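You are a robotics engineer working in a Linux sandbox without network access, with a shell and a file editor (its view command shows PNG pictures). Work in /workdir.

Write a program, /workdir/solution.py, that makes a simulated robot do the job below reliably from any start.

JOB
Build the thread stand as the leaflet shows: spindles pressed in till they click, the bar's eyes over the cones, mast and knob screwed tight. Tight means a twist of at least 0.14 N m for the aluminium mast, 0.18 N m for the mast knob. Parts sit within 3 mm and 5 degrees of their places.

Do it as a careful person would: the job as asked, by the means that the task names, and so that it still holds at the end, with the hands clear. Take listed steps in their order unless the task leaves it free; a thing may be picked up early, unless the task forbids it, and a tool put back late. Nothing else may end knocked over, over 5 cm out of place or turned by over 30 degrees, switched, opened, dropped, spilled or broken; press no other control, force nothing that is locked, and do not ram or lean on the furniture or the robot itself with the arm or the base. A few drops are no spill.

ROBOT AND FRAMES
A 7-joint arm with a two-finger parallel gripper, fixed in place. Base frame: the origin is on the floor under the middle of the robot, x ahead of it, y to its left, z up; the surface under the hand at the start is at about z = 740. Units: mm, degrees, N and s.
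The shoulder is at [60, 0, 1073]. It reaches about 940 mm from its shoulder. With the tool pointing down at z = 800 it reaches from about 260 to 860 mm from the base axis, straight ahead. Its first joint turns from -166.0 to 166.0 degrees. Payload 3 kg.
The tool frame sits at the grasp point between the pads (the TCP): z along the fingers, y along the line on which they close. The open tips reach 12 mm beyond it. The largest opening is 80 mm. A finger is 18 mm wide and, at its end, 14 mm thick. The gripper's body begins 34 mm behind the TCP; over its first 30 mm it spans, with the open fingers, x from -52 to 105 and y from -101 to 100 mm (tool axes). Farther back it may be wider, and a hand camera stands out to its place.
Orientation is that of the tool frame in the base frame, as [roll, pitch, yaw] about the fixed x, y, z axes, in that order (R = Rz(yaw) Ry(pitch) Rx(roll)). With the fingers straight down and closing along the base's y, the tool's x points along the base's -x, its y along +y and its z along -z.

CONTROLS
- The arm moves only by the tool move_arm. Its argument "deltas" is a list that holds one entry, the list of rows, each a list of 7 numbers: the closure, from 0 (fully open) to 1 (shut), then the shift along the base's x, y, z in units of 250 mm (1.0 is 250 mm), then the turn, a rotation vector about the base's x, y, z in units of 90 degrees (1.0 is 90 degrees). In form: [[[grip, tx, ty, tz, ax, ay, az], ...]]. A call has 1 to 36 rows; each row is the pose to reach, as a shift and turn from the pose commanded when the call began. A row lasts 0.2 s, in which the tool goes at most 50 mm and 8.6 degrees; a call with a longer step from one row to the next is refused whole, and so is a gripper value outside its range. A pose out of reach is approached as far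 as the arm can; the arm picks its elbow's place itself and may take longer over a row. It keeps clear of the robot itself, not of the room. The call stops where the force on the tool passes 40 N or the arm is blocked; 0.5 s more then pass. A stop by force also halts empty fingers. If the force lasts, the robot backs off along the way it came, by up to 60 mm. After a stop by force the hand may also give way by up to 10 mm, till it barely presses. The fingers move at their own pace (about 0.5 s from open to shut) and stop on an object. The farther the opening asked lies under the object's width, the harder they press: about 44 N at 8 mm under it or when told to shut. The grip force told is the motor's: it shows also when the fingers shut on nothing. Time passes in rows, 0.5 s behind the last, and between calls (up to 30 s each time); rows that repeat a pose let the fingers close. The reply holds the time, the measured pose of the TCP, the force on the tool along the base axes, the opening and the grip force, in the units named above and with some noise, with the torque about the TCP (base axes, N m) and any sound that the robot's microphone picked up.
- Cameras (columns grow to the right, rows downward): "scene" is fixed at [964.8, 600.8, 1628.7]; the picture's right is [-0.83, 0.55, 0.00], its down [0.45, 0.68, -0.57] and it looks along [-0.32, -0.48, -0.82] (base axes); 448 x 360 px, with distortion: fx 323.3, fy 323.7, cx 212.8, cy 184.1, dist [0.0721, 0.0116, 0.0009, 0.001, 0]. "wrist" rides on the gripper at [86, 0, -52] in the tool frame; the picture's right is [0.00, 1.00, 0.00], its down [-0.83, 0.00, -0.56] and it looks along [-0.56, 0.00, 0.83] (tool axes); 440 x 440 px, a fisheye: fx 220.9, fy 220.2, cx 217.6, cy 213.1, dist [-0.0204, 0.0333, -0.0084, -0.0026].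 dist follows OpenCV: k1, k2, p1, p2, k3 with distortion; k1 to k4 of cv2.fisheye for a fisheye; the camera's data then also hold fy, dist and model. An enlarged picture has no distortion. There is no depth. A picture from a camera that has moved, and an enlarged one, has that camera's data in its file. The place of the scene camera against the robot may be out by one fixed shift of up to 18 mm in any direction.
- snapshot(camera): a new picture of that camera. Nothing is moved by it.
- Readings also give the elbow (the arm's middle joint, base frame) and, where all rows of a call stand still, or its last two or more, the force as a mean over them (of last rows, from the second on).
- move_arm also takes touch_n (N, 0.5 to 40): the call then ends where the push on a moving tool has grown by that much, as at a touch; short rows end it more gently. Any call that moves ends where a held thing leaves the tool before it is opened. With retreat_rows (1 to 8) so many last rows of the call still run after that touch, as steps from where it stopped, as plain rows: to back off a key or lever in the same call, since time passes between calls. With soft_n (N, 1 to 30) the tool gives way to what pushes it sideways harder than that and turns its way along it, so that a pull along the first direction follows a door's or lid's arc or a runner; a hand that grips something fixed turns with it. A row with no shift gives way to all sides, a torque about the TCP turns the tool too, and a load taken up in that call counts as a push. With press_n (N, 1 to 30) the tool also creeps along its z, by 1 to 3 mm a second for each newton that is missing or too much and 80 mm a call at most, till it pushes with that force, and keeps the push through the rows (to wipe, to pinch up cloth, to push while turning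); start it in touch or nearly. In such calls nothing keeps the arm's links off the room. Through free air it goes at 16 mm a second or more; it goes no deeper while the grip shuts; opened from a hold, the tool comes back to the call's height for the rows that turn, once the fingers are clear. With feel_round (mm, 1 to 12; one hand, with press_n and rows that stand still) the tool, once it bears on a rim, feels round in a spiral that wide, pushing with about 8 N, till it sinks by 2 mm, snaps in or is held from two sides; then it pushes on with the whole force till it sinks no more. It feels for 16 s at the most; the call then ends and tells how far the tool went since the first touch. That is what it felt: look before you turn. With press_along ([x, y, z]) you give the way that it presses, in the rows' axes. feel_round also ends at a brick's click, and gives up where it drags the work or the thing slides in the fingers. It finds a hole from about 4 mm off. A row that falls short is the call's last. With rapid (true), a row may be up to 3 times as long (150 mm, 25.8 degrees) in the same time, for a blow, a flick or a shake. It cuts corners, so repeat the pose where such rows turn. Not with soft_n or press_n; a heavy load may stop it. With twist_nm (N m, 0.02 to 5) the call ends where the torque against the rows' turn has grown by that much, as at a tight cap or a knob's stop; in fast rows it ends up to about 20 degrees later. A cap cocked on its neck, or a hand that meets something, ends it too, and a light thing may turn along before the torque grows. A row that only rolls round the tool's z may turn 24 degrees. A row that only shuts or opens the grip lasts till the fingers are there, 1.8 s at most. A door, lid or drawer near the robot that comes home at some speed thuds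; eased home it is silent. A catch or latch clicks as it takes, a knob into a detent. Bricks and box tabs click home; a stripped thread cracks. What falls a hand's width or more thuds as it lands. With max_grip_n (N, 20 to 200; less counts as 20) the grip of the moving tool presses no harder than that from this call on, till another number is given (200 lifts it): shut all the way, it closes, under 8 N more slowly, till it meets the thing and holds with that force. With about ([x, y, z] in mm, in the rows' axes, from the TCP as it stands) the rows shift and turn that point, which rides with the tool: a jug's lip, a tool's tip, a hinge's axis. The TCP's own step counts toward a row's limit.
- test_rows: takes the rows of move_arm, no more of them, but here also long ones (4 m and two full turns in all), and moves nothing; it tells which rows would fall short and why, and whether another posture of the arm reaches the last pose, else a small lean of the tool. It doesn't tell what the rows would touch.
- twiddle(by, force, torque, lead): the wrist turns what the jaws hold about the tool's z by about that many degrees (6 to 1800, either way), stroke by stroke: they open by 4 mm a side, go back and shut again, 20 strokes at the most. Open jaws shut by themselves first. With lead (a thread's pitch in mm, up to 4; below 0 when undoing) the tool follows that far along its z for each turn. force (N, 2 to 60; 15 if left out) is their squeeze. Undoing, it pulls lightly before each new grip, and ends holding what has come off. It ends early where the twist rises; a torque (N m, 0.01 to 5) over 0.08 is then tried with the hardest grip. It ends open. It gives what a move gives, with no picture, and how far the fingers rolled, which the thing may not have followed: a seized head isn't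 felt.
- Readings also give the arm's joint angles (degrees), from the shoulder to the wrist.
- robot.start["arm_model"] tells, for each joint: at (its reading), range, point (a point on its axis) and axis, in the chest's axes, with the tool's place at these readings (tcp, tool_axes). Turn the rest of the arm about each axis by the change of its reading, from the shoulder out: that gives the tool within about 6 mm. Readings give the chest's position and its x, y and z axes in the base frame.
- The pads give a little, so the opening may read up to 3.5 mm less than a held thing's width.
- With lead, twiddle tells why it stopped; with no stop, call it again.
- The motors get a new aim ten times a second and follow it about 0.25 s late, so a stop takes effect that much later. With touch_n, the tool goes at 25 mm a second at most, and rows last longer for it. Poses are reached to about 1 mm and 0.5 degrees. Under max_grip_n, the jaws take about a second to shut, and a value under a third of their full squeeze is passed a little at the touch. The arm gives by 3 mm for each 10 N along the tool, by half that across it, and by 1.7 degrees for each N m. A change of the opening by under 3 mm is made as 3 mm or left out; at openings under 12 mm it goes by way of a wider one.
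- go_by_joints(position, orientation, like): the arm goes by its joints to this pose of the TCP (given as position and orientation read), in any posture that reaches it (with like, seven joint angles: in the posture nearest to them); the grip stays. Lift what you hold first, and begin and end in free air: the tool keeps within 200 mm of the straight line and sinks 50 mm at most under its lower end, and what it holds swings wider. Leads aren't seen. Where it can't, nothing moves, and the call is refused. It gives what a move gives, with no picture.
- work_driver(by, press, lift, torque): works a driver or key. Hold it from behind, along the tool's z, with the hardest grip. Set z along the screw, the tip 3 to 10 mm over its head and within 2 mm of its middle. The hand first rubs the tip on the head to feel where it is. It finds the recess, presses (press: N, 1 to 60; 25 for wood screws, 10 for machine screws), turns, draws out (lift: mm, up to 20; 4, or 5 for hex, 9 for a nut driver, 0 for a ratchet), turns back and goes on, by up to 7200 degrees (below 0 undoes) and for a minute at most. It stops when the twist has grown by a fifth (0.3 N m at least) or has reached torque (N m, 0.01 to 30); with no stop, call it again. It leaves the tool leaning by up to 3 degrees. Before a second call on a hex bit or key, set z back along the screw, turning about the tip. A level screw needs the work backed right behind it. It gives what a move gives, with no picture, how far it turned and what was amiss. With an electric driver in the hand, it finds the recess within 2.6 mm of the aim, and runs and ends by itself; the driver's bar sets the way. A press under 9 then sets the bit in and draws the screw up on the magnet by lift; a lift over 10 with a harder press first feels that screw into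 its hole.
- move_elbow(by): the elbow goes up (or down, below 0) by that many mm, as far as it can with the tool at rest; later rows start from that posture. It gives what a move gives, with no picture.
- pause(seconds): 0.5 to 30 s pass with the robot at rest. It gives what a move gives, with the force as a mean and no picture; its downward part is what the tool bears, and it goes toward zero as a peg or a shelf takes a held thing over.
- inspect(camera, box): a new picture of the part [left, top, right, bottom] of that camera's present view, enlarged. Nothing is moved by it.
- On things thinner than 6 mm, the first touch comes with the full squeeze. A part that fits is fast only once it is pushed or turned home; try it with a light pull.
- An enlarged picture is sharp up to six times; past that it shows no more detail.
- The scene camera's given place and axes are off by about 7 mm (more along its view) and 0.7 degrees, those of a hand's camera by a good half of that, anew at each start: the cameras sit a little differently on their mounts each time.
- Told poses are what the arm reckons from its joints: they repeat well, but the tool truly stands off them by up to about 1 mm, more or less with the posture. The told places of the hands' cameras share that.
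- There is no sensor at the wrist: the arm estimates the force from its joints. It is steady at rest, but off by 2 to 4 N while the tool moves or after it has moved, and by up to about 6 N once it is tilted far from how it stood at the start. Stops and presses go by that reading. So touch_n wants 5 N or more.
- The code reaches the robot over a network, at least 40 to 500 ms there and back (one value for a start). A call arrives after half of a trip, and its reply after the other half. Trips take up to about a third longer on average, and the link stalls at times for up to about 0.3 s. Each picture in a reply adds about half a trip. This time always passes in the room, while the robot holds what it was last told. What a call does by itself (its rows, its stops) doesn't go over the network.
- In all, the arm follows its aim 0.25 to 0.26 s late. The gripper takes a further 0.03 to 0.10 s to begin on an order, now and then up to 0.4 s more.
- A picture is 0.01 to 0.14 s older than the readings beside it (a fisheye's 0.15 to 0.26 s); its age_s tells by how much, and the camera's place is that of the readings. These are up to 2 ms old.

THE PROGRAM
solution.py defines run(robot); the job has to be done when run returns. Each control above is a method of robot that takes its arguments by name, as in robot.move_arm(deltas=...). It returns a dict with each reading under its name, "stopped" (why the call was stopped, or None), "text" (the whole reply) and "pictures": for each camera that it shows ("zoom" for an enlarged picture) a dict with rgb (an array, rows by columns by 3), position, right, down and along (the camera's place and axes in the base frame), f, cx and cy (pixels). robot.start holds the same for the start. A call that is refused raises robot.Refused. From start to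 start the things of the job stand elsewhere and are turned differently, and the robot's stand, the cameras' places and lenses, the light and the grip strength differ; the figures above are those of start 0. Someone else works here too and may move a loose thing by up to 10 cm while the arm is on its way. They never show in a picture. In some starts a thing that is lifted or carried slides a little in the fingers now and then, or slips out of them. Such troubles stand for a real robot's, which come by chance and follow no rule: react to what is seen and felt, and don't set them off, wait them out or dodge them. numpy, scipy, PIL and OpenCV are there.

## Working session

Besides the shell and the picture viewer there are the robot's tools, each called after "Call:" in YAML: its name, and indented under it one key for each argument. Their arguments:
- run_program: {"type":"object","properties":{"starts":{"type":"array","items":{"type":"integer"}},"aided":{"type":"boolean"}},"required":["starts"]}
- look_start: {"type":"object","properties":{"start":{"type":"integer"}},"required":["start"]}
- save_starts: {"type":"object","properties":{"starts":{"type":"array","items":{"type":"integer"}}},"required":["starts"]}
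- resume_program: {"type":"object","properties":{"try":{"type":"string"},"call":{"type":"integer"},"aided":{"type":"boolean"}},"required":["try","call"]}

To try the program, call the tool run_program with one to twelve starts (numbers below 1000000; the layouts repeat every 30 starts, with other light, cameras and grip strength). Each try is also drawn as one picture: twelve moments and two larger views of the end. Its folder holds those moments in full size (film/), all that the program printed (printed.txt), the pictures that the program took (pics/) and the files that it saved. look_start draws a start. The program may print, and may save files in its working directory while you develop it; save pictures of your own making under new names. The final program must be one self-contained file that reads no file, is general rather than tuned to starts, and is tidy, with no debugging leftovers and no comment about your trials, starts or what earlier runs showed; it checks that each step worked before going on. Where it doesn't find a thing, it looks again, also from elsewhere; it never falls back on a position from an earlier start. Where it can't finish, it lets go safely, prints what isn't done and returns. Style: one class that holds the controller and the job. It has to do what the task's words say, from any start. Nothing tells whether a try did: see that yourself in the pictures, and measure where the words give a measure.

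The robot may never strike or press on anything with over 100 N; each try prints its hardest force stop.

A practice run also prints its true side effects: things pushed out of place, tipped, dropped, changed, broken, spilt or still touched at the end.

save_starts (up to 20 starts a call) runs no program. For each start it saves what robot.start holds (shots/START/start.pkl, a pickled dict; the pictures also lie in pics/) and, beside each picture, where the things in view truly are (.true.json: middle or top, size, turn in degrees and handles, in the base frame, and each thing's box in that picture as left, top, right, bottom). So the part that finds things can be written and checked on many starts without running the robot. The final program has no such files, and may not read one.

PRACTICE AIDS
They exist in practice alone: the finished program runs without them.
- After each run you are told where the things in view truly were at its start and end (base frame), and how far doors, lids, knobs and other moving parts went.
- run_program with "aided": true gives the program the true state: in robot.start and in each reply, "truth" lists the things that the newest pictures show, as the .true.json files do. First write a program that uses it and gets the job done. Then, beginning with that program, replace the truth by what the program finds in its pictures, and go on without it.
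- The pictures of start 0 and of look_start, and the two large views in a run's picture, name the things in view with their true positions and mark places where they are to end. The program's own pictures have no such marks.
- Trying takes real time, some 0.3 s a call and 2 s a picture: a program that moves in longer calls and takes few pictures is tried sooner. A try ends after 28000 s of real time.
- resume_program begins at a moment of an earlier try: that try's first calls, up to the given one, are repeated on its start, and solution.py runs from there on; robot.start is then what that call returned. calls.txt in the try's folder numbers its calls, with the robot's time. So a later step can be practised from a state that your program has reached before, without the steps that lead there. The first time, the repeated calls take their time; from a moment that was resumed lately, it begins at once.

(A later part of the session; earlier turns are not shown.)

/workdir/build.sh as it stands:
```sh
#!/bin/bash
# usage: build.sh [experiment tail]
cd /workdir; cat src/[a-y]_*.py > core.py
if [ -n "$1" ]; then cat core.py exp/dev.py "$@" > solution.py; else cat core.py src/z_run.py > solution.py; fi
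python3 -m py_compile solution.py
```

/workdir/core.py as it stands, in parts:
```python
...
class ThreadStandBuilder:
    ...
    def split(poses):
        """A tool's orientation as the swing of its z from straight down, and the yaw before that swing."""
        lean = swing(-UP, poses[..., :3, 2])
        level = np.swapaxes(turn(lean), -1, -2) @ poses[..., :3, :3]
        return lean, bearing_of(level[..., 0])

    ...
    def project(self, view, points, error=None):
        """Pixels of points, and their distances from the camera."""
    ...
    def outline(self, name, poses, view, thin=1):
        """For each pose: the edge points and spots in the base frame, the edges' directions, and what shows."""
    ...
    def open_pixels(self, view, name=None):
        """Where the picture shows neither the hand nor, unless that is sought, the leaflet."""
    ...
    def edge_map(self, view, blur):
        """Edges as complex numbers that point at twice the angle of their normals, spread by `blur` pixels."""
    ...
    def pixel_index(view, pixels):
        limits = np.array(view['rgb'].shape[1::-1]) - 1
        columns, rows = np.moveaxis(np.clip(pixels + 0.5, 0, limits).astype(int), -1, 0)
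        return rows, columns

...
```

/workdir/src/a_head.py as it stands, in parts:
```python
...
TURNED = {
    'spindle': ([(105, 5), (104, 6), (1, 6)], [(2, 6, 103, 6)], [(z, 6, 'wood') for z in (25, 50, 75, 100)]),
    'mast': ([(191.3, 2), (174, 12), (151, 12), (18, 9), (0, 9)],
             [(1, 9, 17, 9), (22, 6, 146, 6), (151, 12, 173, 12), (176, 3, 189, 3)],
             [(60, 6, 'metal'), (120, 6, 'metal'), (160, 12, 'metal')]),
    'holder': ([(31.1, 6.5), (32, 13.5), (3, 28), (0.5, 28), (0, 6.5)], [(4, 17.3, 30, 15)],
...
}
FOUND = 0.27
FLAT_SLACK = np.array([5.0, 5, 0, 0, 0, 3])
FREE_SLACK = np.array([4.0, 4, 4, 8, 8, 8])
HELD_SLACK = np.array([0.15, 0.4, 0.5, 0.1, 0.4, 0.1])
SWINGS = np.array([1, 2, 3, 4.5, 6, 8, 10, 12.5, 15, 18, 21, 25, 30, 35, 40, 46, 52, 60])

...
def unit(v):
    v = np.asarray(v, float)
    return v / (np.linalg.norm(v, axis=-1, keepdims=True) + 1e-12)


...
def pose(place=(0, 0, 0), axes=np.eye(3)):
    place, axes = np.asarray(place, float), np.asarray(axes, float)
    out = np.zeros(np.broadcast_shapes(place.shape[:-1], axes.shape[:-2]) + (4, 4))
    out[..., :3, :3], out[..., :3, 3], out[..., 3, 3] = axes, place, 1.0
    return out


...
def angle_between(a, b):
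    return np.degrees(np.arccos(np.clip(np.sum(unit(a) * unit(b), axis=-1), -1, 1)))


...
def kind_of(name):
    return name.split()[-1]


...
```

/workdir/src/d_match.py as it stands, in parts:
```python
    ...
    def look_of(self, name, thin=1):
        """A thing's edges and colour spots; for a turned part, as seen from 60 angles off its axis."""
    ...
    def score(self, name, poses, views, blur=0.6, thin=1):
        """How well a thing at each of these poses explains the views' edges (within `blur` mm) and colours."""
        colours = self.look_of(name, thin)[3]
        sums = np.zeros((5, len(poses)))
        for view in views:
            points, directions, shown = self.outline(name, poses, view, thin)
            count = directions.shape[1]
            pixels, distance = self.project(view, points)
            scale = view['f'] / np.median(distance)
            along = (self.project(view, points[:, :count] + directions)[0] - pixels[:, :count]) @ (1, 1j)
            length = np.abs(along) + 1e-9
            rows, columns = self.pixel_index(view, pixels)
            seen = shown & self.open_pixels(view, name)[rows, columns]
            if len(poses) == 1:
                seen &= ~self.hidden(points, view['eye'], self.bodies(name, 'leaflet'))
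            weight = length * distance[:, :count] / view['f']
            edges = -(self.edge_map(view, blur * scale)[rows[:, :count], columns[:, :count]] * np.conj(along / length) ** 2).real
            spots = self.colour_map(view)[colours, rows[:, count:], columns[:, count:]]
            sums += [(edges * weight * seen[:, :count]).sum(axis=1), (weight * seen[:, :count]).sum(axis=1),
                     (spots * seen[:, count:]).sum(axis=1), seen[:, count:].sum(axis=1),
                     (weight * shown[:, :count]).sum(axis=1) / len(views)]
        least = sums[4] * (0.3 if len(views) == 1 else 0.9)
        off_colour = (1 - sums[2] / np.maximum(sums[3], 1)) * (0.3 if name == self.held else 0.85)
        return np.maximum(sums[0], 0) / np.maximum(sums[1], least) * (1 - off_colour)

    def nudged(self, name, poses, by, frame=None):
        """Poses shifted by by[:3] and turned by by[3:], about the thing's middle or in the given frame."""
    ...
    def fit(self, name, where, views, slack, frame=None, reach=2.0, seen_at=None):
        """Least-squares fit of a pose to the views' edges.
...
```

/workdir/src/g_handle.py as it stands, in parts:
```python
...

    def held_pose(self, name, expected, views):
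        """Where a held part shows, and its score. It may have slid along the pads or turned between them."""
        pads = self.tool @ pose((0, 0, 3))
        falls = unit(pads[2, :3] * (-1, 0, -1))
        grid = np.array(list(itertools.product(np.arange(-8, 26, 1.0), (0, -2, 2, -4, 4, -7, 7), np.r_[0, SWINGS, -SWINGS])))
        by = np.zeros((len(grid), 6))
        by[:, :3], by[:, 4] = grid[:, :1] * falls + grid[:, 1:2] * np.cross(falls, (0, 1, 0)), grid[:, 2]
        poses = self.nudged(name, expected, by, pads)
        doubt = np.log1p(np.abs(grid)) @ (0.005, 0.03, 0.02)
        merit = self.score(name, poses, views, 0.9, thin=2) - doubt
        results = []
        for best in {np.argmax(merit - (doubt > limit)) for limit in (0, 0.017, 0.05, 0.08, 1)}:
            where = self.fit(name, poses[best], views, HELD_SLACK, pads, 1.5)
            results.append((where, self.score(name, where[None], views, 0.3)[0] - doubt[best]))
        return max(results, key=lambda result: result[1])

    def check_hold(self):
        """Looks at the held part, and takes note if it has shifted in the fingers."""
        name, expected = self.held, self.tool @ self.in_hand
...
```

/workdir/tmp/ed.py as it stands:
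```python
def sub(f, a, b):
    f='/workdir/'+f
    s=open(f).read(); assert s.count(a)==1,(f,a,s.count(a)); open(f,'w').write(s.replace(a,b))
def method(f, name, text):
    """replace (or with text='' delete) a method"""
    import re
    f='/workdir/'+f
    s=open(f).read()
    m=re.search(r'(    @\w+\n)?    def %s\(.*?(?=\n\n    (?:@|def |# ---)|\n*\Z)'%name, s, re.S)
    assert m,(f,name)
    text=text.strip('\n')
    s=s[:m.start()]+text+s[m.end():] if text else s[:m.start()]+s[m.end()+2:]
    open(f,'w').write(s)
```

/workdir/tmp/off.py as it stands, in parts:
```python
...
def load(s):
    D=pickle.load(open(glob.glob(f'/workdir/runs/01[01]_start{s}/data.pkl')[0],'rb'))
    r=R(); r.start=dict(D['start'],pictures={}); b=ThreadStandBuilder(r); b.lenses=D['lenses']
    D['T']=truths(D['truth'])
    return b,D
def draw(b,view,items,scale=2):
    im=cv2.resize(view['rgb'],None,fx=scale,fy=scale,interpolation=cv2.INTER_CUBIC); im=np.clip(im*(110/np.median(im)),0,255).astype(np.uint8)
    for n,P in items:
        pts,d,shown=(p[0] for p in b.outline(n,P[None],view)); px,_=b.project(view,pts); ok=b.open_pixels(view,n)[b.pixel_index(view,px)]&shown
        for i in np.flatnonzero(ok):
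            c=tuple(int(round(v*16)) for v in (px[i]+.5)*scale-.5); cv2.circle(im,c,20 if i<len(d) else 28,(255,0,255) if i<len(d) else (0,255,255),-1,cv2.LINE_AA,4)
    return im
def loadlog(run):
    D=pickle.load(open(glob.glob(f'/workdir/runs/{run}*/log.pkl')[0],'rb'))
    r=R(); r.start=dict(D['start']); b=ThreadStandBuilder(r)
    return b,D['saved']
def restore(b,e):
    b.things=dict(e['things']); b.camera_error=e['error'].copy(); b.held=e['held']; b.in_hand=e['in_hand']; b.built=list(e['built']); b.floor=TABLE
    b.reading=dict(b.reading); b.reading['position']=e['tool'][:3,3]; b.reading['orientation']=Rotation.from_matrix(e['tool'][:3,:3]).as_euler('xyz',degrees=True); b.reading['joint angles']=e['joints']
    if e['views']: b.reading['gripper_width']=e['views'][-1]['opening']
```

View /workdir/tmp/a.png

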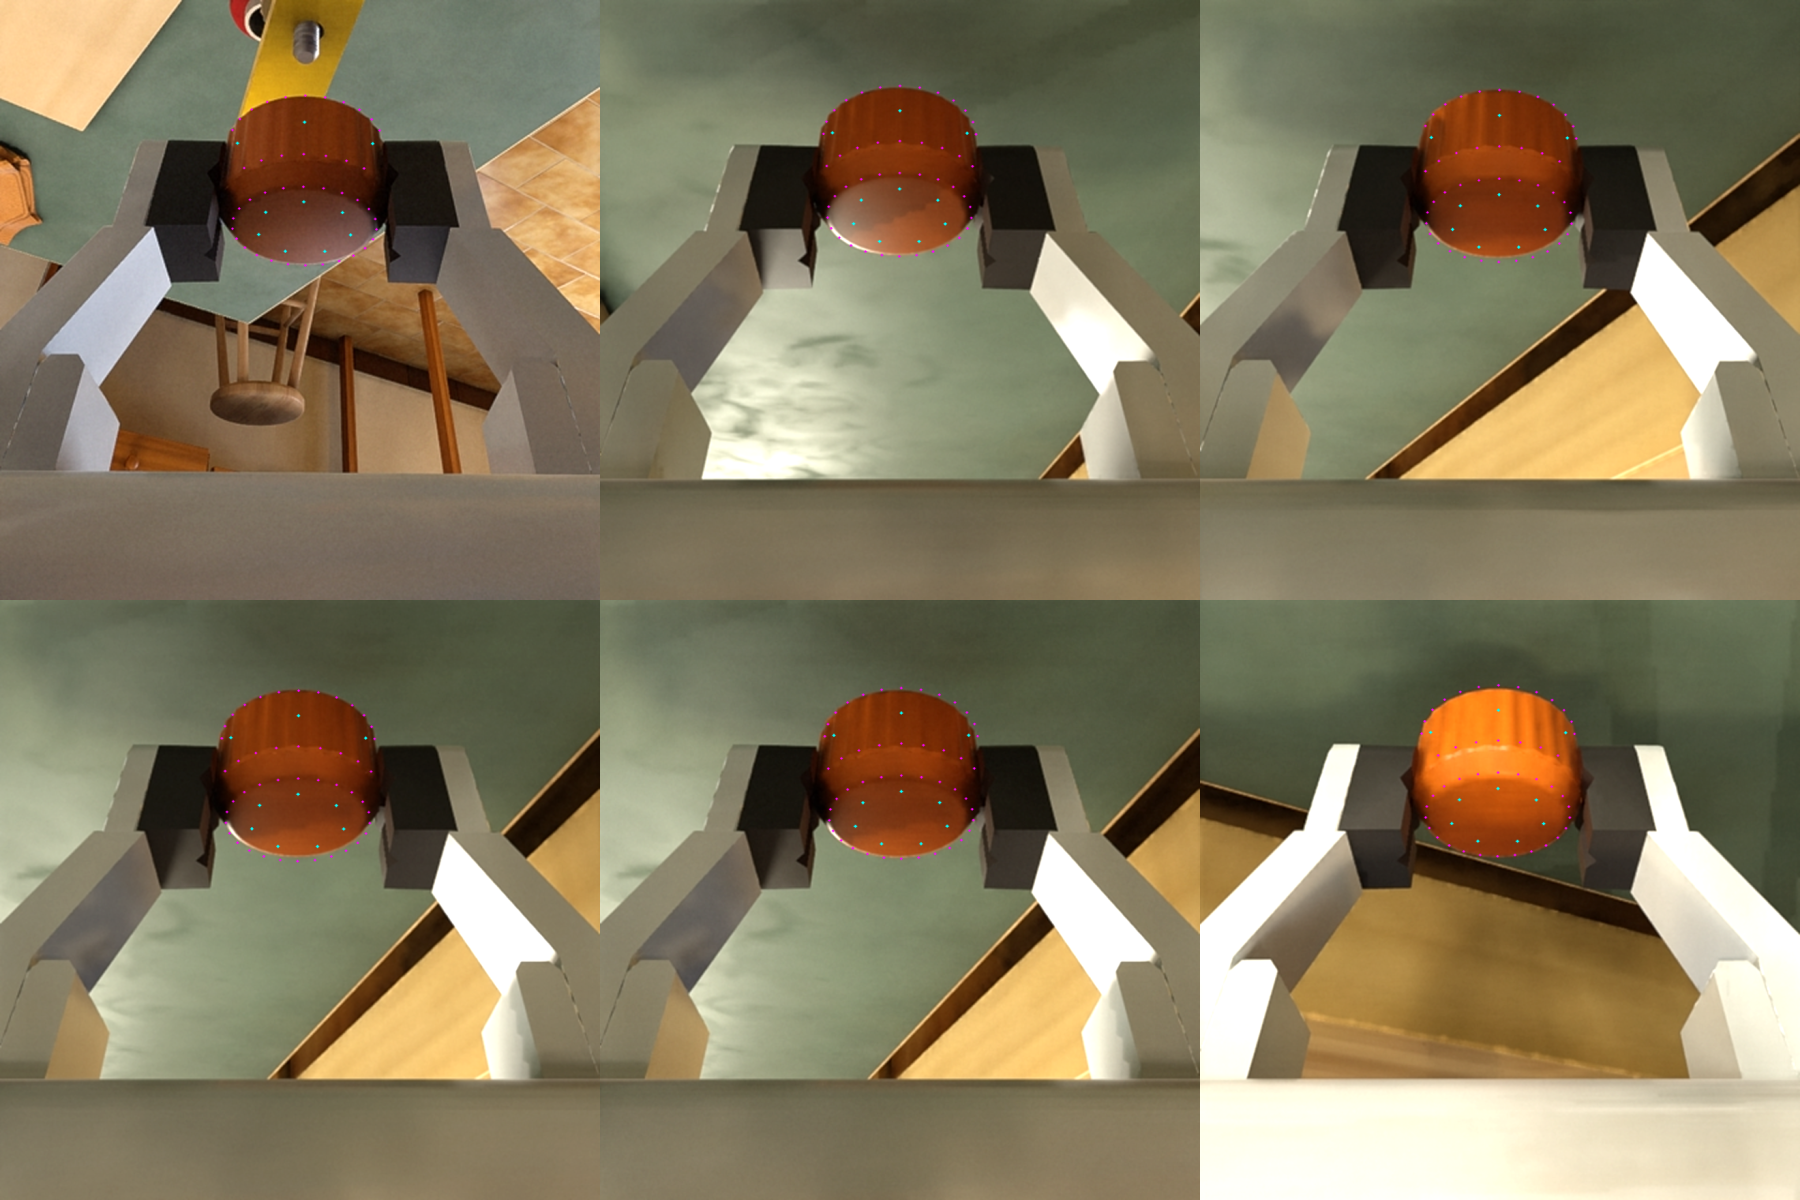

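```bash
cd /workdir; cat > tmp/h3.py <<'E'
from off import *
import itertools
H=pickle.load(open('/workdir/tmp/holds.pkl','rb')); b,_=loadlog('015_start2')
BAD={('014_start7',13)}
CASES=[(0,0,0),(0,3.3,0),(0,12.4,0),(0,0,2.5),(0.7,0,-4),(0,4.5,7),(2,2,-16)]
def truth_pose(run,i,e):
    T=b.tool; w=T@e.get('before',e['in_hand'])
    if (run,i) in (('014_start7',6),('014_start7',15),('014_start7',57),('014_start8',64)): w=T@e['in_hand']
    if (run,i)==('015_start2',6): w=b.nudged(e['name'],w,np.array([1.1,0,0,0,3.6,0]),T)
    return w
def evaluate(kinds,verbose=False,cases=CASES,step=1):
    res={}
    for run,i,e in H[::step]:
        n=e['name']
        if kind_of(n) not in kinds or (run,i) in BAD or (run=='013' and kind_of(n) not in('knob','holder')): continue
        restore(b,e); T=b.tool; w=truth_pose(run,i,e); row=[]
        for x,z,a in cases:
            pr=b.nudged(n,w,-np.array([x,0,z,0,a,0],float),T@pose((0,0,3)))
            w2,sc=b.held_pose(n,pr,e['views']); d=(w2-w)[:3,3]@T[:3,:3]
            row.append((d[0],d[2],angle_between(w2[:3,2],w[:3,2]),sc))
        res.setdefault(kind_of(n),[]).append(row)
        if verbose: print(f'{run:11s}{i:3d} {n:14s}',' '.join('%5.1f,%4.1f/%3.0f s%.2f|'%r for r in row),flush=True)
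    for k,r in res.items():
        r=np.array(r); bad=(np.abs(r[...,0])>1.6)|(np.abs(r[...,1])>2)|(r[...,2]>3)
        print(f'{k:8s} n={len(r)} bad per case',bad.sum(0),'median x',np.median(np.abs(r[...,0]),0).round(1),'min score',r[...,3].min().round(2),flush=True)
if __name__=='__main__':
    evaluate(sys.argv[1].split(','),len(sys.argv)>2)
E
python3 - <<'E'
import sys; sys.path.insert(0,'tmp')
from ed import *
sub('src/d_match.py',"""            weight = length * distance[:, :count] / view['f']
""","""            weight = length * distance[:, :count] / view['f']
            if name == self.held and kind_of(name) in TURNED:
                weight = weight * np.where(np.abs(self.look_of(name, thin)[1][..., 2]).max(axis=0) > 0.5, FLANK, 1)
""")
sub('src/a_head.py',"FOUND = 0.27\n","FOUND = 0.27\nFLANK = 0.15\nDOUBT = [0.005, 0.1, 0.05, 0.01]\n")
method('src/g_handle.py','held_pose','''
    def held_pose(self, name, expected, views):
        """Where a held part shows, and its score. It may have slid along the pads or turned between them."""
        pads = self.tool @ pose((0, 0, 3))
        falls = unit(pads[2, :3] * (-1, 0, -1))
        grid = np.array(list(itertools.product(np.arange(-8, 26, 1.0), (0, -2, 2, -4, 4, -7, 7), np.r_[0, SWINGS, -SWINGS])))
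        by = np.zeros((len(grid), 6))
        by[:, :3], by[:, 4] = grid[:, :1] * falls + grid[:, 1:2] * np.cross(falls, (0, 1, 0)), grid[:, 2]
        poses = self.nudged(name, expected, by, pads)
        doubt = np.log1p(np.abs(grid)) @ (DOUBT[0], 0.01, DOUBT[3]) + (grid != 0) @ (0, DOUBT[1], DOUBT[2])
        merit = self.score(name, poses, views, 0.7, thin=2) - doubt
        results = []
        for best in {np.argmax(merit - (grid[:, free:] != 0).any(axis=1) - (free < 3) * (grid[:, 1] != 0)) for free in (0, 1, 3)} | {
                np.argmax(merit - (grid[:, 1] != 0))}:
            where = self.fit(name, poses[best], views, HELD_SLACK, pads, 1.5)
            results.append((where, self.score(name, where[None], views, 0.5)[0] - doubt[best]))
        return max(results, key=lambda result: result[1])
''')
E
./build.sh exp/job.py; cd tmp; time python3 h3.py spindle,mast v
```

```text
014_start7   6 first spindle    0.9, 0.1/  0 s0.41|   0.9, 0.1/  0 s0.41|   0.9, 0.1/  0 s0.41|   0.9, 0.1/  1 s0.36|   5.5, 0.2/  4 s0.39|   0.8, 0.5/  1 s0.34|   4.6, 0.7/  4 s0.29|
014_start7   8 first spindle    1.0,-0.2/  1 s0.45|   1.0,-0.2/  1 s0.44|   1.0,-0.2/  1 s0.43|  -2.7,-0.5/  2 s0.36|   0.9, 0.2/  1 s0.38|  12.2,-0.8/  8 s0.30|   0.7, 0.6/  1 s0.35|
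014_start7  15 second spindle  -0.2, 0.0/  0 s0.37|  -0.2, 0.0/  0 s0.37|  -0.2,-0.0/  0 s0.36|  -2.5,-0.4/  2 s0.28|   4.1,-7.3/  3 s0.34|  14.9,-7.2/ 12 s0.29|  21.2,-8.5/ 17 s0.31|
014_start7  17 second spindle  -0.1, 0.2/  0 s0.39|  -0.1, 0.2/  0 s0.38|  -0.1, 0.1/  0 s0.37|  17.2,-6.0/ 12 s0.27|   4.1,-7.0/  3 s0.35|  23.1,-7.1/ 18 s0.30|  21.4,-6.5/ 17 s0.33|
014_start7  22 mast             1.2,-0.5/  1 s0.42|   1.2,-0.5/  1 s0.42|   1.2,-0.5/  1 s0.41|  -5.2,-0.9/  2 s0.29|  11.9,-0.1/  4 s0.26|  15.2,-0.1/  6 s0.23|  15.0, 0.8/  6 s0.23|
014_start8   8 first spindle    0.2, 0.1/  0 s0.44|   0.2, 0.1/  0 s0.44|   0.2, 0.1/  0 s0.43|   0.3, 0.1/  0 s0.38|   0.1, 0.4/  1 s0.38|   0.1, 0.3/  1 s0.36|  -0.1, 0.7/  1 s0.36|
014_start8  13 second spindle   0.5,-0.4/  0 s0.49|   0.5,-0.4/  0 s0.48|   0.5,-0.4/  0 s0.48|  -1.1,-0.6/  1 s0.43|   0.4,-0.1/  1 s0.42|   0.4,-0.1/  1 s0.40|   0.2, 0.2/  1 s0.39|
014_start8  18 mast            -0.0,-0.7/  0 s0.37|   0.0,-0.7/  0 s0.37|   0.2,-1.2/  0 s0.30|  -0.0,-0.7/  0 s0.30|  10.6,-0.5/  4 s0.24|  -0.2,-0.5/  0 s0.30|  14.9,-0.5/  6 s0.18|
015_start0   6 first spindle   -0.3, 0.1/  0 s0.51|  -0.3, 0.1/  0 s0.50|  -0.3, 0.1/  0 s0.49|  -0.6,-0.0/  0 s0.51|  -0.6, 0.3/  0 s0.43|  -0.4, 0.4/  0 s0.42|  -0.7, 0.6/  0 s0.41|
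015_start0  11 second spindle  -0.0,-0.3/  0 s0.49|  -0.0,-0.3/  0 s0.48|  -0.0,-0.3/  0 s0.48|  -0.4,-0.4/  0 s0.48|   4.8,-7.9/  4 s0.38|  18.2,-8.9/ 14 s0.30|  20.5,-9.4/ 16 s0.44|
015_start0  16 mast             0.1,-0.5/  0 s0.39|   0.1,-0.5/  0 s0.39|   0.1,-0.5/  0 s0.38|  -6.7,-1.0/  2 s0.31|  -0.0,-0.3/  0 s0.33|  -3.0,-0.4/  1 s0.22|  22.1,-0.0/  8 s0.17|
015_start1   6 first spindle   -0.1, 0.0/  0 s0.53|  -0.1, 0.0/  0 s0.53|  -0.1, 0.0/  0 s0.52|  -0.1, 0.1/  0 s0.47|   5.1,-7.9/  4 s0.35|  -0.2, 0.3/  0 s0.44|  21.0,-10.4/ 16 s0.43|
015_start1  11 second spindle   0.1,-0.1/  0 s0.49|   0.1,-0.1/  0 s0.48|   0.1,-0.1/  0 s0.48|  -0.8,-0.2/  1 s0.45|  -0.1, 0.2/  0 s0.42|  -0.0, 0.2/  0 s0.41|  -0.2, 0.5/  1 s0.39|
015_start1  16 mast             0.1,-0.1/  0 s0.45|   0.1,-0.1/  0 s0.44|   0.1,-0.1/  0 s0.43|   0.2,-0.1/  0 s0.38|   0.3, 0.1/  0 s0.37|   0.3, 0.1/  0 s0.35|   0.4, 0.4/  1 s0.34|
015_start2   6 first spindle   -0.1, 0.1/  0 s0.51|  -0.1, 0.1/  0 s0.51|  -0.1, 0.1/  0 s0.50|  -0.7, 0.0/  1 s0.51|  -0.3, 0.4/  0 s0.46|  -0.2, 0.4/  0 s0.44|  19.5,-0.8/ 15 s0.40|
015_start5   6 first spindle    0.2,-0.3/  0 s0.56|   0.2,-0.3/  0 s0.55|   0.2,-0.3/  0 s0.54|   0.2,-0.3/  0 s0.49|   0.0, 0.0/  1 s0.49|   0.1, 0.0/  0 s0.48|  -0.2, 0.4/  1 s0.47|
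015_start5  11 second spindle   0.6, 0.3/  0 s0.53|   0.6, 0.3/  0 s0.52|   0.6, 0.3/  0 s0.51|   0.6, 0.3/  0 s0.46|   0.5, 0.7/  1 s0.45|   0.5, 0.6/  1 s0.44|   0.3, 0.9/  1 s0.42|
015_start5  16 mast             2.0, 0.4/  1 s0.51|   2.0, 0.4/  1 s0.51|   2.0, 0.4/  1 s0.50|   2.1, 0.4/  1 s0.45|   2.1, 0.7/  1 s0.44|   2.1, 0.7/  1 s0.43|   2.1, 1.0/  1 s0.42|
spindle  n=13 bad per case [0 0 0 3 5 4 6] median x [0.2 0.2 0.2 0.7 0.6 0.4 0.7] min score 0.27
mast     n=5 bad per case [1 1 1 3 3 3 4] median x [ 0.1  0.1  0.2  2.1  2.1  2.1 14.9] min score 0.17
real	0m43.693s
user	0m41.761s
sys	0m1.607s
```

```bash
cd /workdir; cat > tmp/v8.py <<'E'
from h3 import *
ims=[]
for run,i,e in H:
    if (run,i) in (('014_start7',17),('015_start0',11),('015_start1',6),('014_start7',22),('015_start0',16),('014_start8',18)):
        restore(b,e); w=truth_pose(run,i,e)
        for v in e['views']: ims.append(draw(b,v,[(e['name'],w)],2)[:,220:660] )
Image.fromarray(np.vstack([np.hstack(ims[0::2]),np.hstack(ims[1::2])])).resize((1980,1320)).save('/workdir/tmp/a.png')
E
cd tmp; python3 v8.py
```

```text
(no output)
```

View /workdir/tmp/a.png

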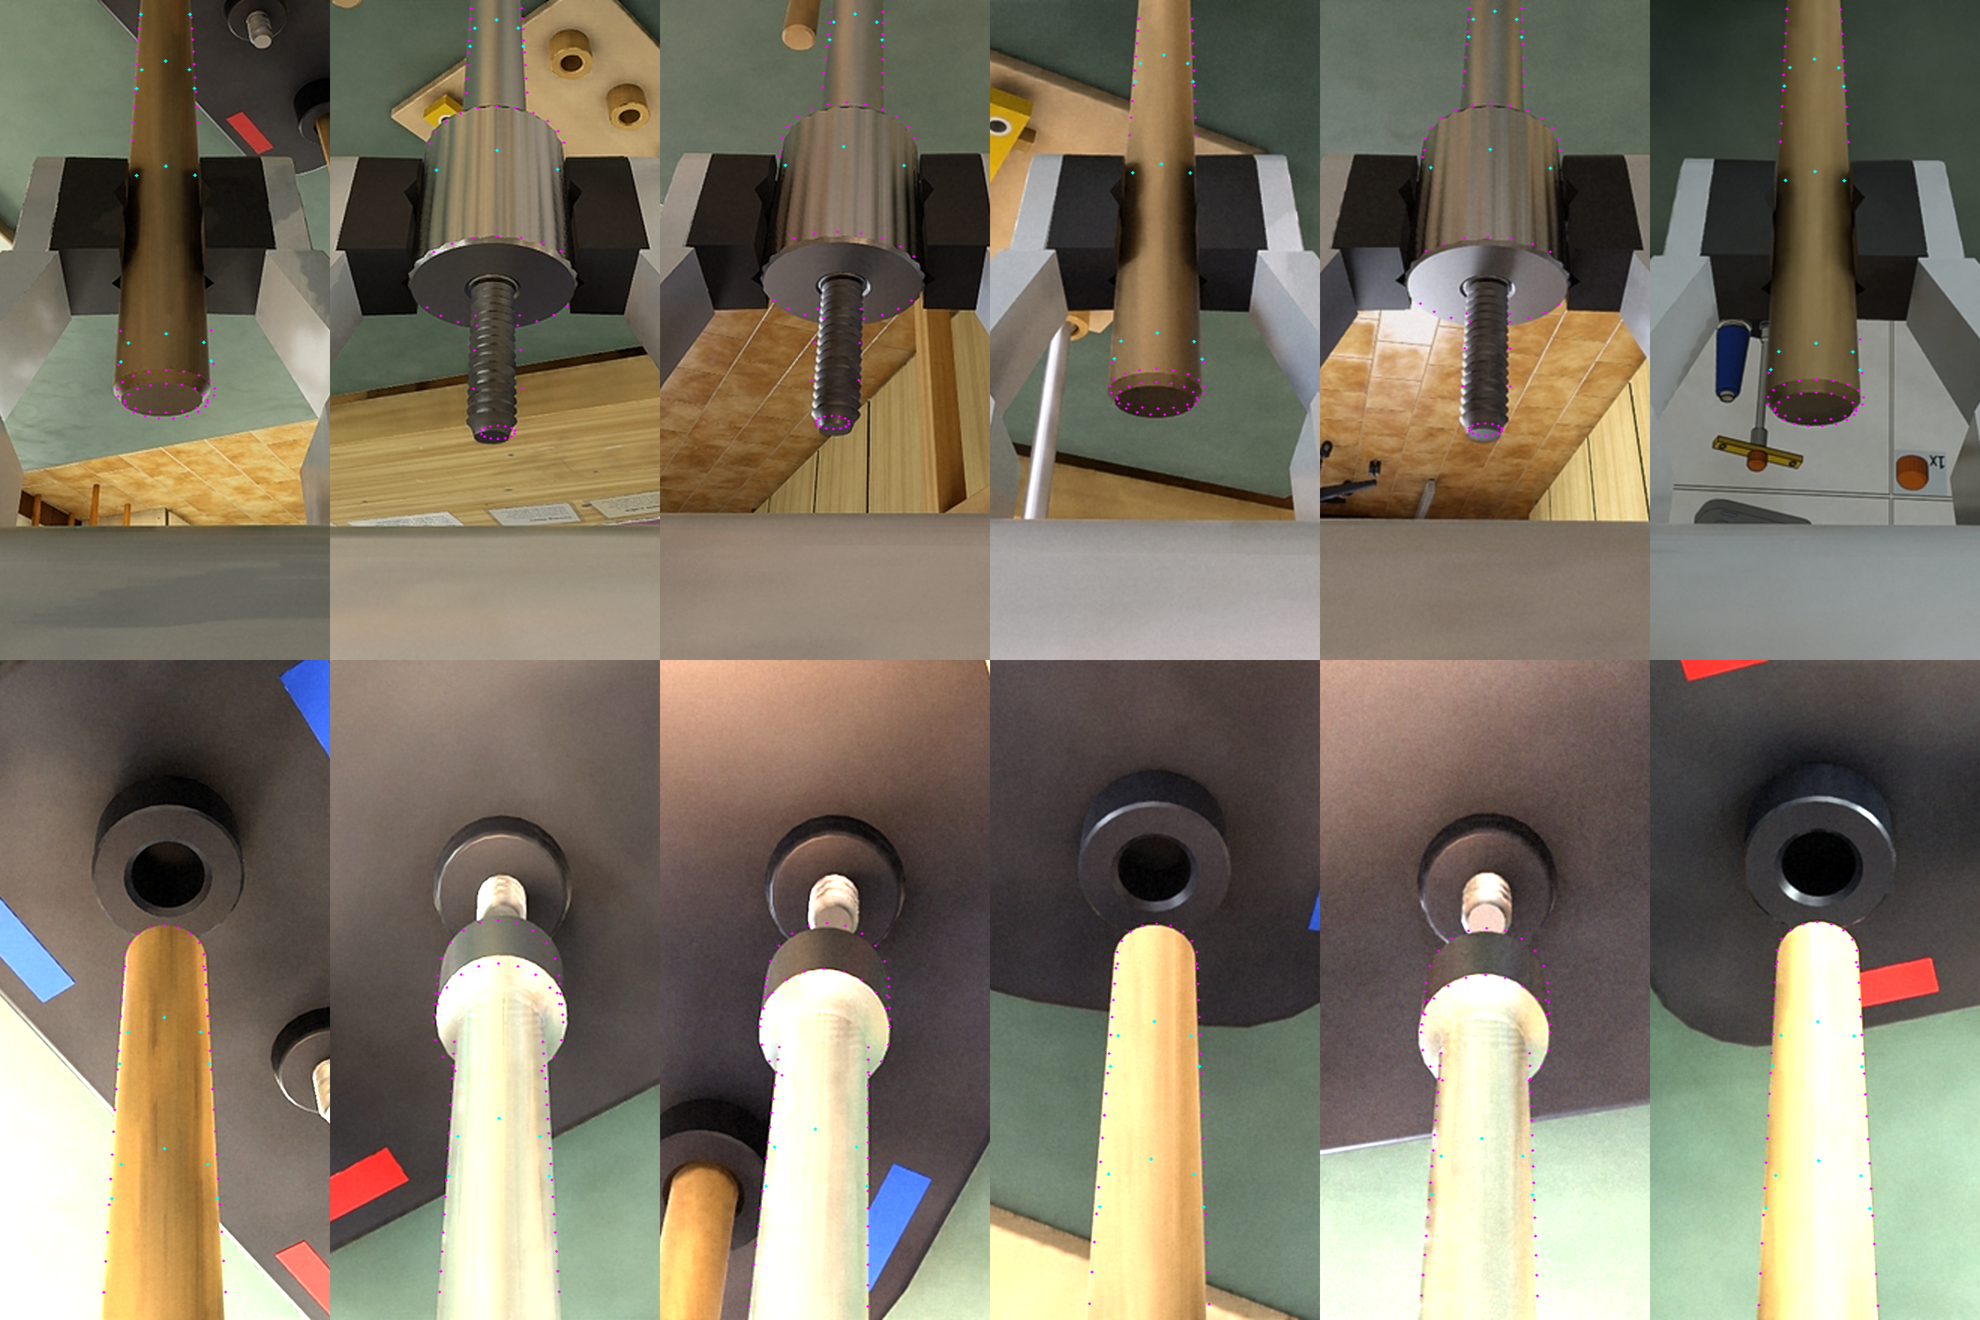

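```bash
cd /workdir/tmp; cat > h4.py <<'E'
from h3 import *
def parts(n,w,views,blur=0.5):
    pts0=b.look_of(n)[0]; out=[]
    for view in views:
        points,directions,shown=b.outline(n,w[None],view); count=directions.shape[1]
        pixels,distance=b.project(view,points); scale=view['f']/np.median(distance)
        along=(b.project(view,points[:,:count]+directions)[0]-pixels[:,:count])@(1,1j); length=np.abs(along)+1e-9
        rows,columns=b.pixel_index(view,pixels); seen=(shown&b.open_pixels(view,n)[rows,columns])[0,:count]
        weight=(length*distance[:,:count]/view['f'])[0]
        edges=-(b.edge_map(view,blur*scale)[rows[:,:count],columns[:,:count]]*np.conj(along/length)**2).real[0]
        fl=np.abs(b.look_of(n)[1][...,2]).max(0)>0.5; z=np.where(fl,-1,pts0[20,:count,2])
        print('   scale %.1f'%scale,' '.join('z%g: shown %.1f seen %.1f sum %.1f |'%(k,weight[(z==k)&shown[0,:count]].sum(),weight[(z==k)&seen].sum(),(weight*edges)[(z==k)&seen].sum()) for k in np.unique(z)))
for run,i,e in H:
    if (run,i) in (('015_start1',6),('014_start7',22)):
        restore(b,e); T=b.tool; n=e['name']; w=truth_pose(run,i,e); w=b.held_pose(n,w,e['views'])[0]
        pr=b.nudged(n,w,-np.array([0.7,0,0,0,-4,0],float),T@pose((0,0,3))); w2=b.held_pose(n,pr,e['views'])[0]
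        for x in (w,w2): print(run,n,b.score(n,x[None],e['views'],0.5)); parts(n,x,e['views'])
E
python3 h4.py
```

```text
014_start7 mast [0.42]
   scale 3.0 z-1: shown 51.9 seen 18.6 sum 8.8 | z0: shown 13.2 seen 0.0 sum 0.0 | z18: shown 16.9 seen 0.0 sum 0.0 | z151: shown 10.9 seen 9.5 sum 2.3 | z174: shown 20.1 seen 13.2 sum 4.4 | z191.3: shown 12.9 seen 12.9 sum 6.7 |
   scale 7.8 z-1: shown 51.9 seen 20.0 sum 16.8 | z0: shown 13.2 seen 13.2 sum 5.6 | z18: shown 16.9 seen 16.9 sum 8.2 | z151: shown 10.9 seen 0.0 sum 0.0 | z174: shown 20.1 seen 0.0 sum 0.0 | z191.3: shown 12.9 seen 0.0 sum 0.0 |
014_start7 mast [0.32]
   scale 3.0 z-1: shown 55.0 seen 16.8 sum 8.4 | z0: shown 13.4 seen 0.0 sum 0.0 | z18: shown 17.1 seen 0.0 sum 0.0 | z151: shown 10.5 seen 9.3 sum 2.6 | z174: shown 19.3 seen 13.0 sum 2.3 | z191.3: shown 12.4 seen 12.4 sum 4.1 |
   scale 7.9 z-1: shown 55.0 seen 22.9 sum 10.9 | z0: shown 13.4 seen 13.4 sum 10.0 | z18: shown 17.1 seen 17.1 sum 1.3 | z151: shown 10.5 seen 0.0 sum 0.0 | z174: shown 19.3 seen 0.0 sum 0.0 | z191.3: shown 12.4 seen 0.0 sum 0.0 |
015_start1 first spindle [0.53]
   scale 3.7 z-1: shown 42.0 seen 19.0 sum 15.5 | z1: shown 9.9 seen 0.0 sum 0.0 | z104: shown 16.5 seen 16.5 sum 6.1 | z105: shown 15.6 seen 15.6 sum 7.9 |
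   scale 6.4 z-1: shown 42.0 seen 22.1 sum 19.0 | z1: shown 9.9 seen 9.9 sum 6.7 | z104: shown 16.5 seen 0.0 sum 0.0 | z105: shown 15.6 seen 0.0 sum 0.0 |
015_start1 first spindle [0.53]
   scale 3.6 z-1: shown 42.2 seen 19.1 sum 15.8 | z1: shown 9.9 seen 0.0 sum 0.0 | z104: shown 16.4 seen 16.4 sum 5.8 | z105: shown 15.5 seen 15.5 sum 7.9 |
   scale 6.4 z-1: shown 42.2 seen 22.3 sum 19.2 | z1: shown 9.9 seen 9.9 sum 6.7 | z104: shown 16.4 seen 0.0 sum 0.0 | z105: shown 15.5 seen 0.0 sum 0.0 |
```

```bash
cd /workdir; python3 - <<'E'
import sys; sys.path.insert(0,'tmp')
from ed import *
sub('src/a_head.py',"SWINGS = np.array([1, 2, 3, 4.5, 6, 8, 10, 12.5, 15, 18, 21, 25, 30, 35, 40, 46, 52, 60])","SWINGS = 7 * np.sinh(np.arange(-70, 71) * 0.04)")
sub('src/a_head.py',"DOUBT = [0.005, 0.1, 0.05, 0.01]","DOUBT = [0.005, 0.01, 0.04]")
method('src/g_handle.py','held_pose','''
    def held_pose(self, name, expected, views):
        """Where a held part shows, and its score. It may have slid along the pads or turned between them."""
        pads = self.tool @ pose((0, 0, 3))
        slides, swings = (grid.ravel() for grid in np.meshgrid(np.arange(-8, 26, 0.75), SWINGS))
        by = np.outer(slides, np.r_[unit(pads[2, :3] * (-1, 0, -1)), 0, 0, 0]) + np.outer(swings, (0, 0, 0, 0, 1, 0))
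        poses = self.nudged(name, expected, by, pads)
        doubt = DOUBT[0] * np.log1p(np.abs(slides)) + DOUBT[1] * np.log1p(np.abs(swings)) + DOUBT[2] * (swings != 0)
        merit = self.score(name, poses, views, 0.7, thin=2) - doubt
        results = []
        for best in {np.argmax(merit - (np.abs(swings) > limit)) for limit in (0, 5, 20, 90)}:
            where = self.fit(name, poses[best], views, HELD_SLACK, pads, 1.5)
            results.append((where, self.score(name, where[None], views, 0.5)[0] - doubt[best]))
        return max(results, key=lambda result: result[1])
''')
E
./build.sh exp/job.py; cd tmp; (python3 h3.py spindle,mast v > o1 &  python3 h3.py knob,holder,cone,bar > o2; wait); cat o1 o2
```

```text
014_start7   6 first spindle    0.9, 0.1/  0 s0.41|   0.9, 0.1/  0 s0.40|   0.9, 0.1/  0 s0.40|   0.9, 0.1/  1 s0.37|   5.5, 0.2/  4 s0.39|   0.8, 0.4/  1 s0.35|   0.6, 0.9/  1 s0.35|
014_start7   8 first spindle    1.0,-0.2/  1 s0.44|   1.0,-0.2/  1 s0.44|   1.0,-0.2/  1 s0.43|   1.0,-0.2/  1 s0.39|   4.2,-6.1/  3 s0.32|  12.0,-0.8/  8 s0.31|  11.9,-0.5/  8 s0.32|
014_start7  15 second spindle  -0.2, 0.0/  0 s0.37|  -0.2, 0.0/  0 s0.36|  -0.2, 0.0/  0 s0.36|  15.5,-8.4/ 11 s0.30|  15.8,-8.3/ 12 s0.32|  15.2,-6.9/ 12 s0.30|  21.4,-8.4/ 17 s0.30|
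014_start7  17 second spindle  -0.1, 0.2/  0 s0.39|  -0.1, 0.2/  0 s0.38|  -0.1, 0.2/  0 s0.37|   3.2,-5.7/  2 s0.30|   4.0,-6.5/  3 s0.36|  16.8,-5.6/ 13 s0.30|  16.5,-5.5/ 13 s0.32|
014_start7  22 mast             1.2,-0.5/  1 s0.42|   1.3,-0.5/  1 s0.42|   1.2,-0.5/  1 s0.41|   1.3,-0.5/  1 s0.36|  15.2,-0.2/  6 s0.28|   1.4,-0.2/  1 s0.35|   1.4, 0.1/  1 s0.33|
014_start8   8 first spindle    0.2, 0.1/  0 s0.44|   0.2, 0.1/  0 s0.43|   0.2, 0.1/  0 s0.43|   0.3, 0.1/  0 s0.39|   0.1, 0.3/  0 s0.38|   0.1, 0.3/  0 s0.37|  -0.1, 0.7/  1 s0.36|
014_start8  13 second spindle   0.5,-0.4/  0 s0.49|   0.5,-0.4/  0 s0.48|   0.5,-0.4/  0 s0.48|   0.5,-0.4/  0 s0.43|   0.3,-0.1/  1 s0.43|   0.4,-0.1/  1 s0.41|   0.2, 0.2/  1 s0.40|
014_start8  18 mast             0.0,-0.7/  0 s0.37|  -0.0,-0.7/  0 s0.36|   0.0,-0.7/  0 s0.36|  -0.0,-0.7/  0 s0.32|  -0.0,-0.5/  0 s0.33|  -0.0,-0.5/  0 s0.32|  -0.1,-0.2/  0 s0.31|
015_start0   6 first spindle   -0.3, 0.1/  0 s0.50|  -0.3, 0.1/  0 s0.50|  -0.3, 0.1/  0 s0.49|  -0.6,-0.0/  1 s0.50|  -0.5, 0.3/  0 s0.44|  -0.5, 0.3/  0 s0.43|  -0.7, 0.6/  0 s0.42|
015_start0  11 second spindle  -0.0,-0.4/  0 s0.49|  -0.0,-0.4/  0 s0.48|  -0.0,-0.4/  0 s0.48|  -0.0,-0.4/  0 s0.43|   4.8,-7.9/  4 s0.38|  -0.2,-0.1/  0 s0.42|  20.5,-9.5/ 16 s0.44|
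015_start0  16 mast             0.1,-0.5/  0 s0.39|   0.1,-0.5/  0 s0.39|   0.1,-0.5/  0 s0.38|   0.1,-0.5/  0 s0.34|   0.1,-0.3/  0 s0.34|   0.1,-0.3/  0 s0.33|   0.2,-0.0/  1 s0.32|
015_start1   6 first spindle   -0.1, 0.0/  0 s0.53|  -0.1, 0.0/  0 s0.53|  -0.1, 0.0/  0 s0.52|  -0.1, 0.0/  0 s0.48|  -0.3, 0.3/  0 s0.47|  -0.3, 0.3/  0 s0.46|  21.0,-10.4/ 16 s0.43|
015_start1  11 second spindle   0.1,-0.1/  0 s0.49|   0.1,-0.1/  0 s0.48|   0.1,-0.1/  0 s0.48|   0.1,-0.1/  0 s0.43|  -0.1, 0.2/  0 s0.43|  -0.1, 0.2/  0 s0.42|  -0.3, 0.5/  1 s0.40|
015_start1  16 mast             0.1,-0.1/  0 s0.45|   0.1,-0.1/  0 s0.44|   0.1,-0.1/  0 s0.43|   0.1,-0.1/  0 s0.39|   0.2, 0.1/  0 s0.38|   0.1, 0.1/  0 s0.37|   0.3, 0.4/  1 s0.35|
015_start2   6 first spindle   -0.1, 0.1/  0 s0.51|  -0.1, 0.1/  0 s0.51|  -0.1, 0.1/  0 s0.50|  -0.1, 0.1/  0 s0.46|  -0.3, 0.4/  0 s0.47|  -0.3, 0.4/  0 s0.45|  -0.4, 0.7/  1 s0.45|
015_start5   6 first spindle    0.2,-0.3/  0 s0.55|   0.2,-0.3/  0 s0.55|   0.2,-0.3/  0 s0.54|   0.2,-0.3/  0 s0.50|   0.0, 0.0/  0 s0.50|   0.0, 0.0/  0 s0.49|  -0.2, 0.3/  1 s0.48|
015_start5  11 second spindle   0.6, 0.3/  0 s0.53|   0.6, 0.3/  0 s0.52|   0.6, 0.3/  0 s0.52|   0.6, 0.3/  0 s0.47|   0.5, 0.7/  1 s0.46|   0.5, 0.6/  1 s0.45|   0.3, 1.0/  1 s0.44|
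015_start5  16 mast             2.0, 0.4/  1 s0.51|   2.0, 0.4/  1 s0.51|   2.0, 0.4/  1 s0.50|   2.1, 0.4/  1 s0.46|   2.1, 0.7/  1 s0.45|   2.1, 0.7/  1 s0.44|   2.2, 1.0/  1 s0.43|
spindle  n=13 bad per case [0 0 0 2 5 3 5] median x [0.2 0.2 0.2 0.5 0.5 0.4 0.6] min score 0.3
mast     n=5 bad per case [1 1 1 1 2 1 1] median x [0.1 0.1 0.1 0.1 0.2 0.1 0.3] min score 0.28
holder   n=12 bad per case [0 0 1 0 8 1 2] median x [0.1 0.2 0.1 0.4 0.9 0.2 1.1] min score 0.16
knob     n=11 bad per case [0 0 0 1 9 0 1] median x [0.  0.  0.  0.4 0.2 0.3 1.1] min score 0.37
cone     n=10 bad per case [0 1 1 0 0 1 1] median x [0.4 0.4 0.4 1.  0.7 0.8 0.8] min score 0.27
bar      n=9 bad per case [2 2 3 3 3 5 7] median x [0.1 0.1 0.1 0.3 0.7 1.1 3. ] min score 0.22
```

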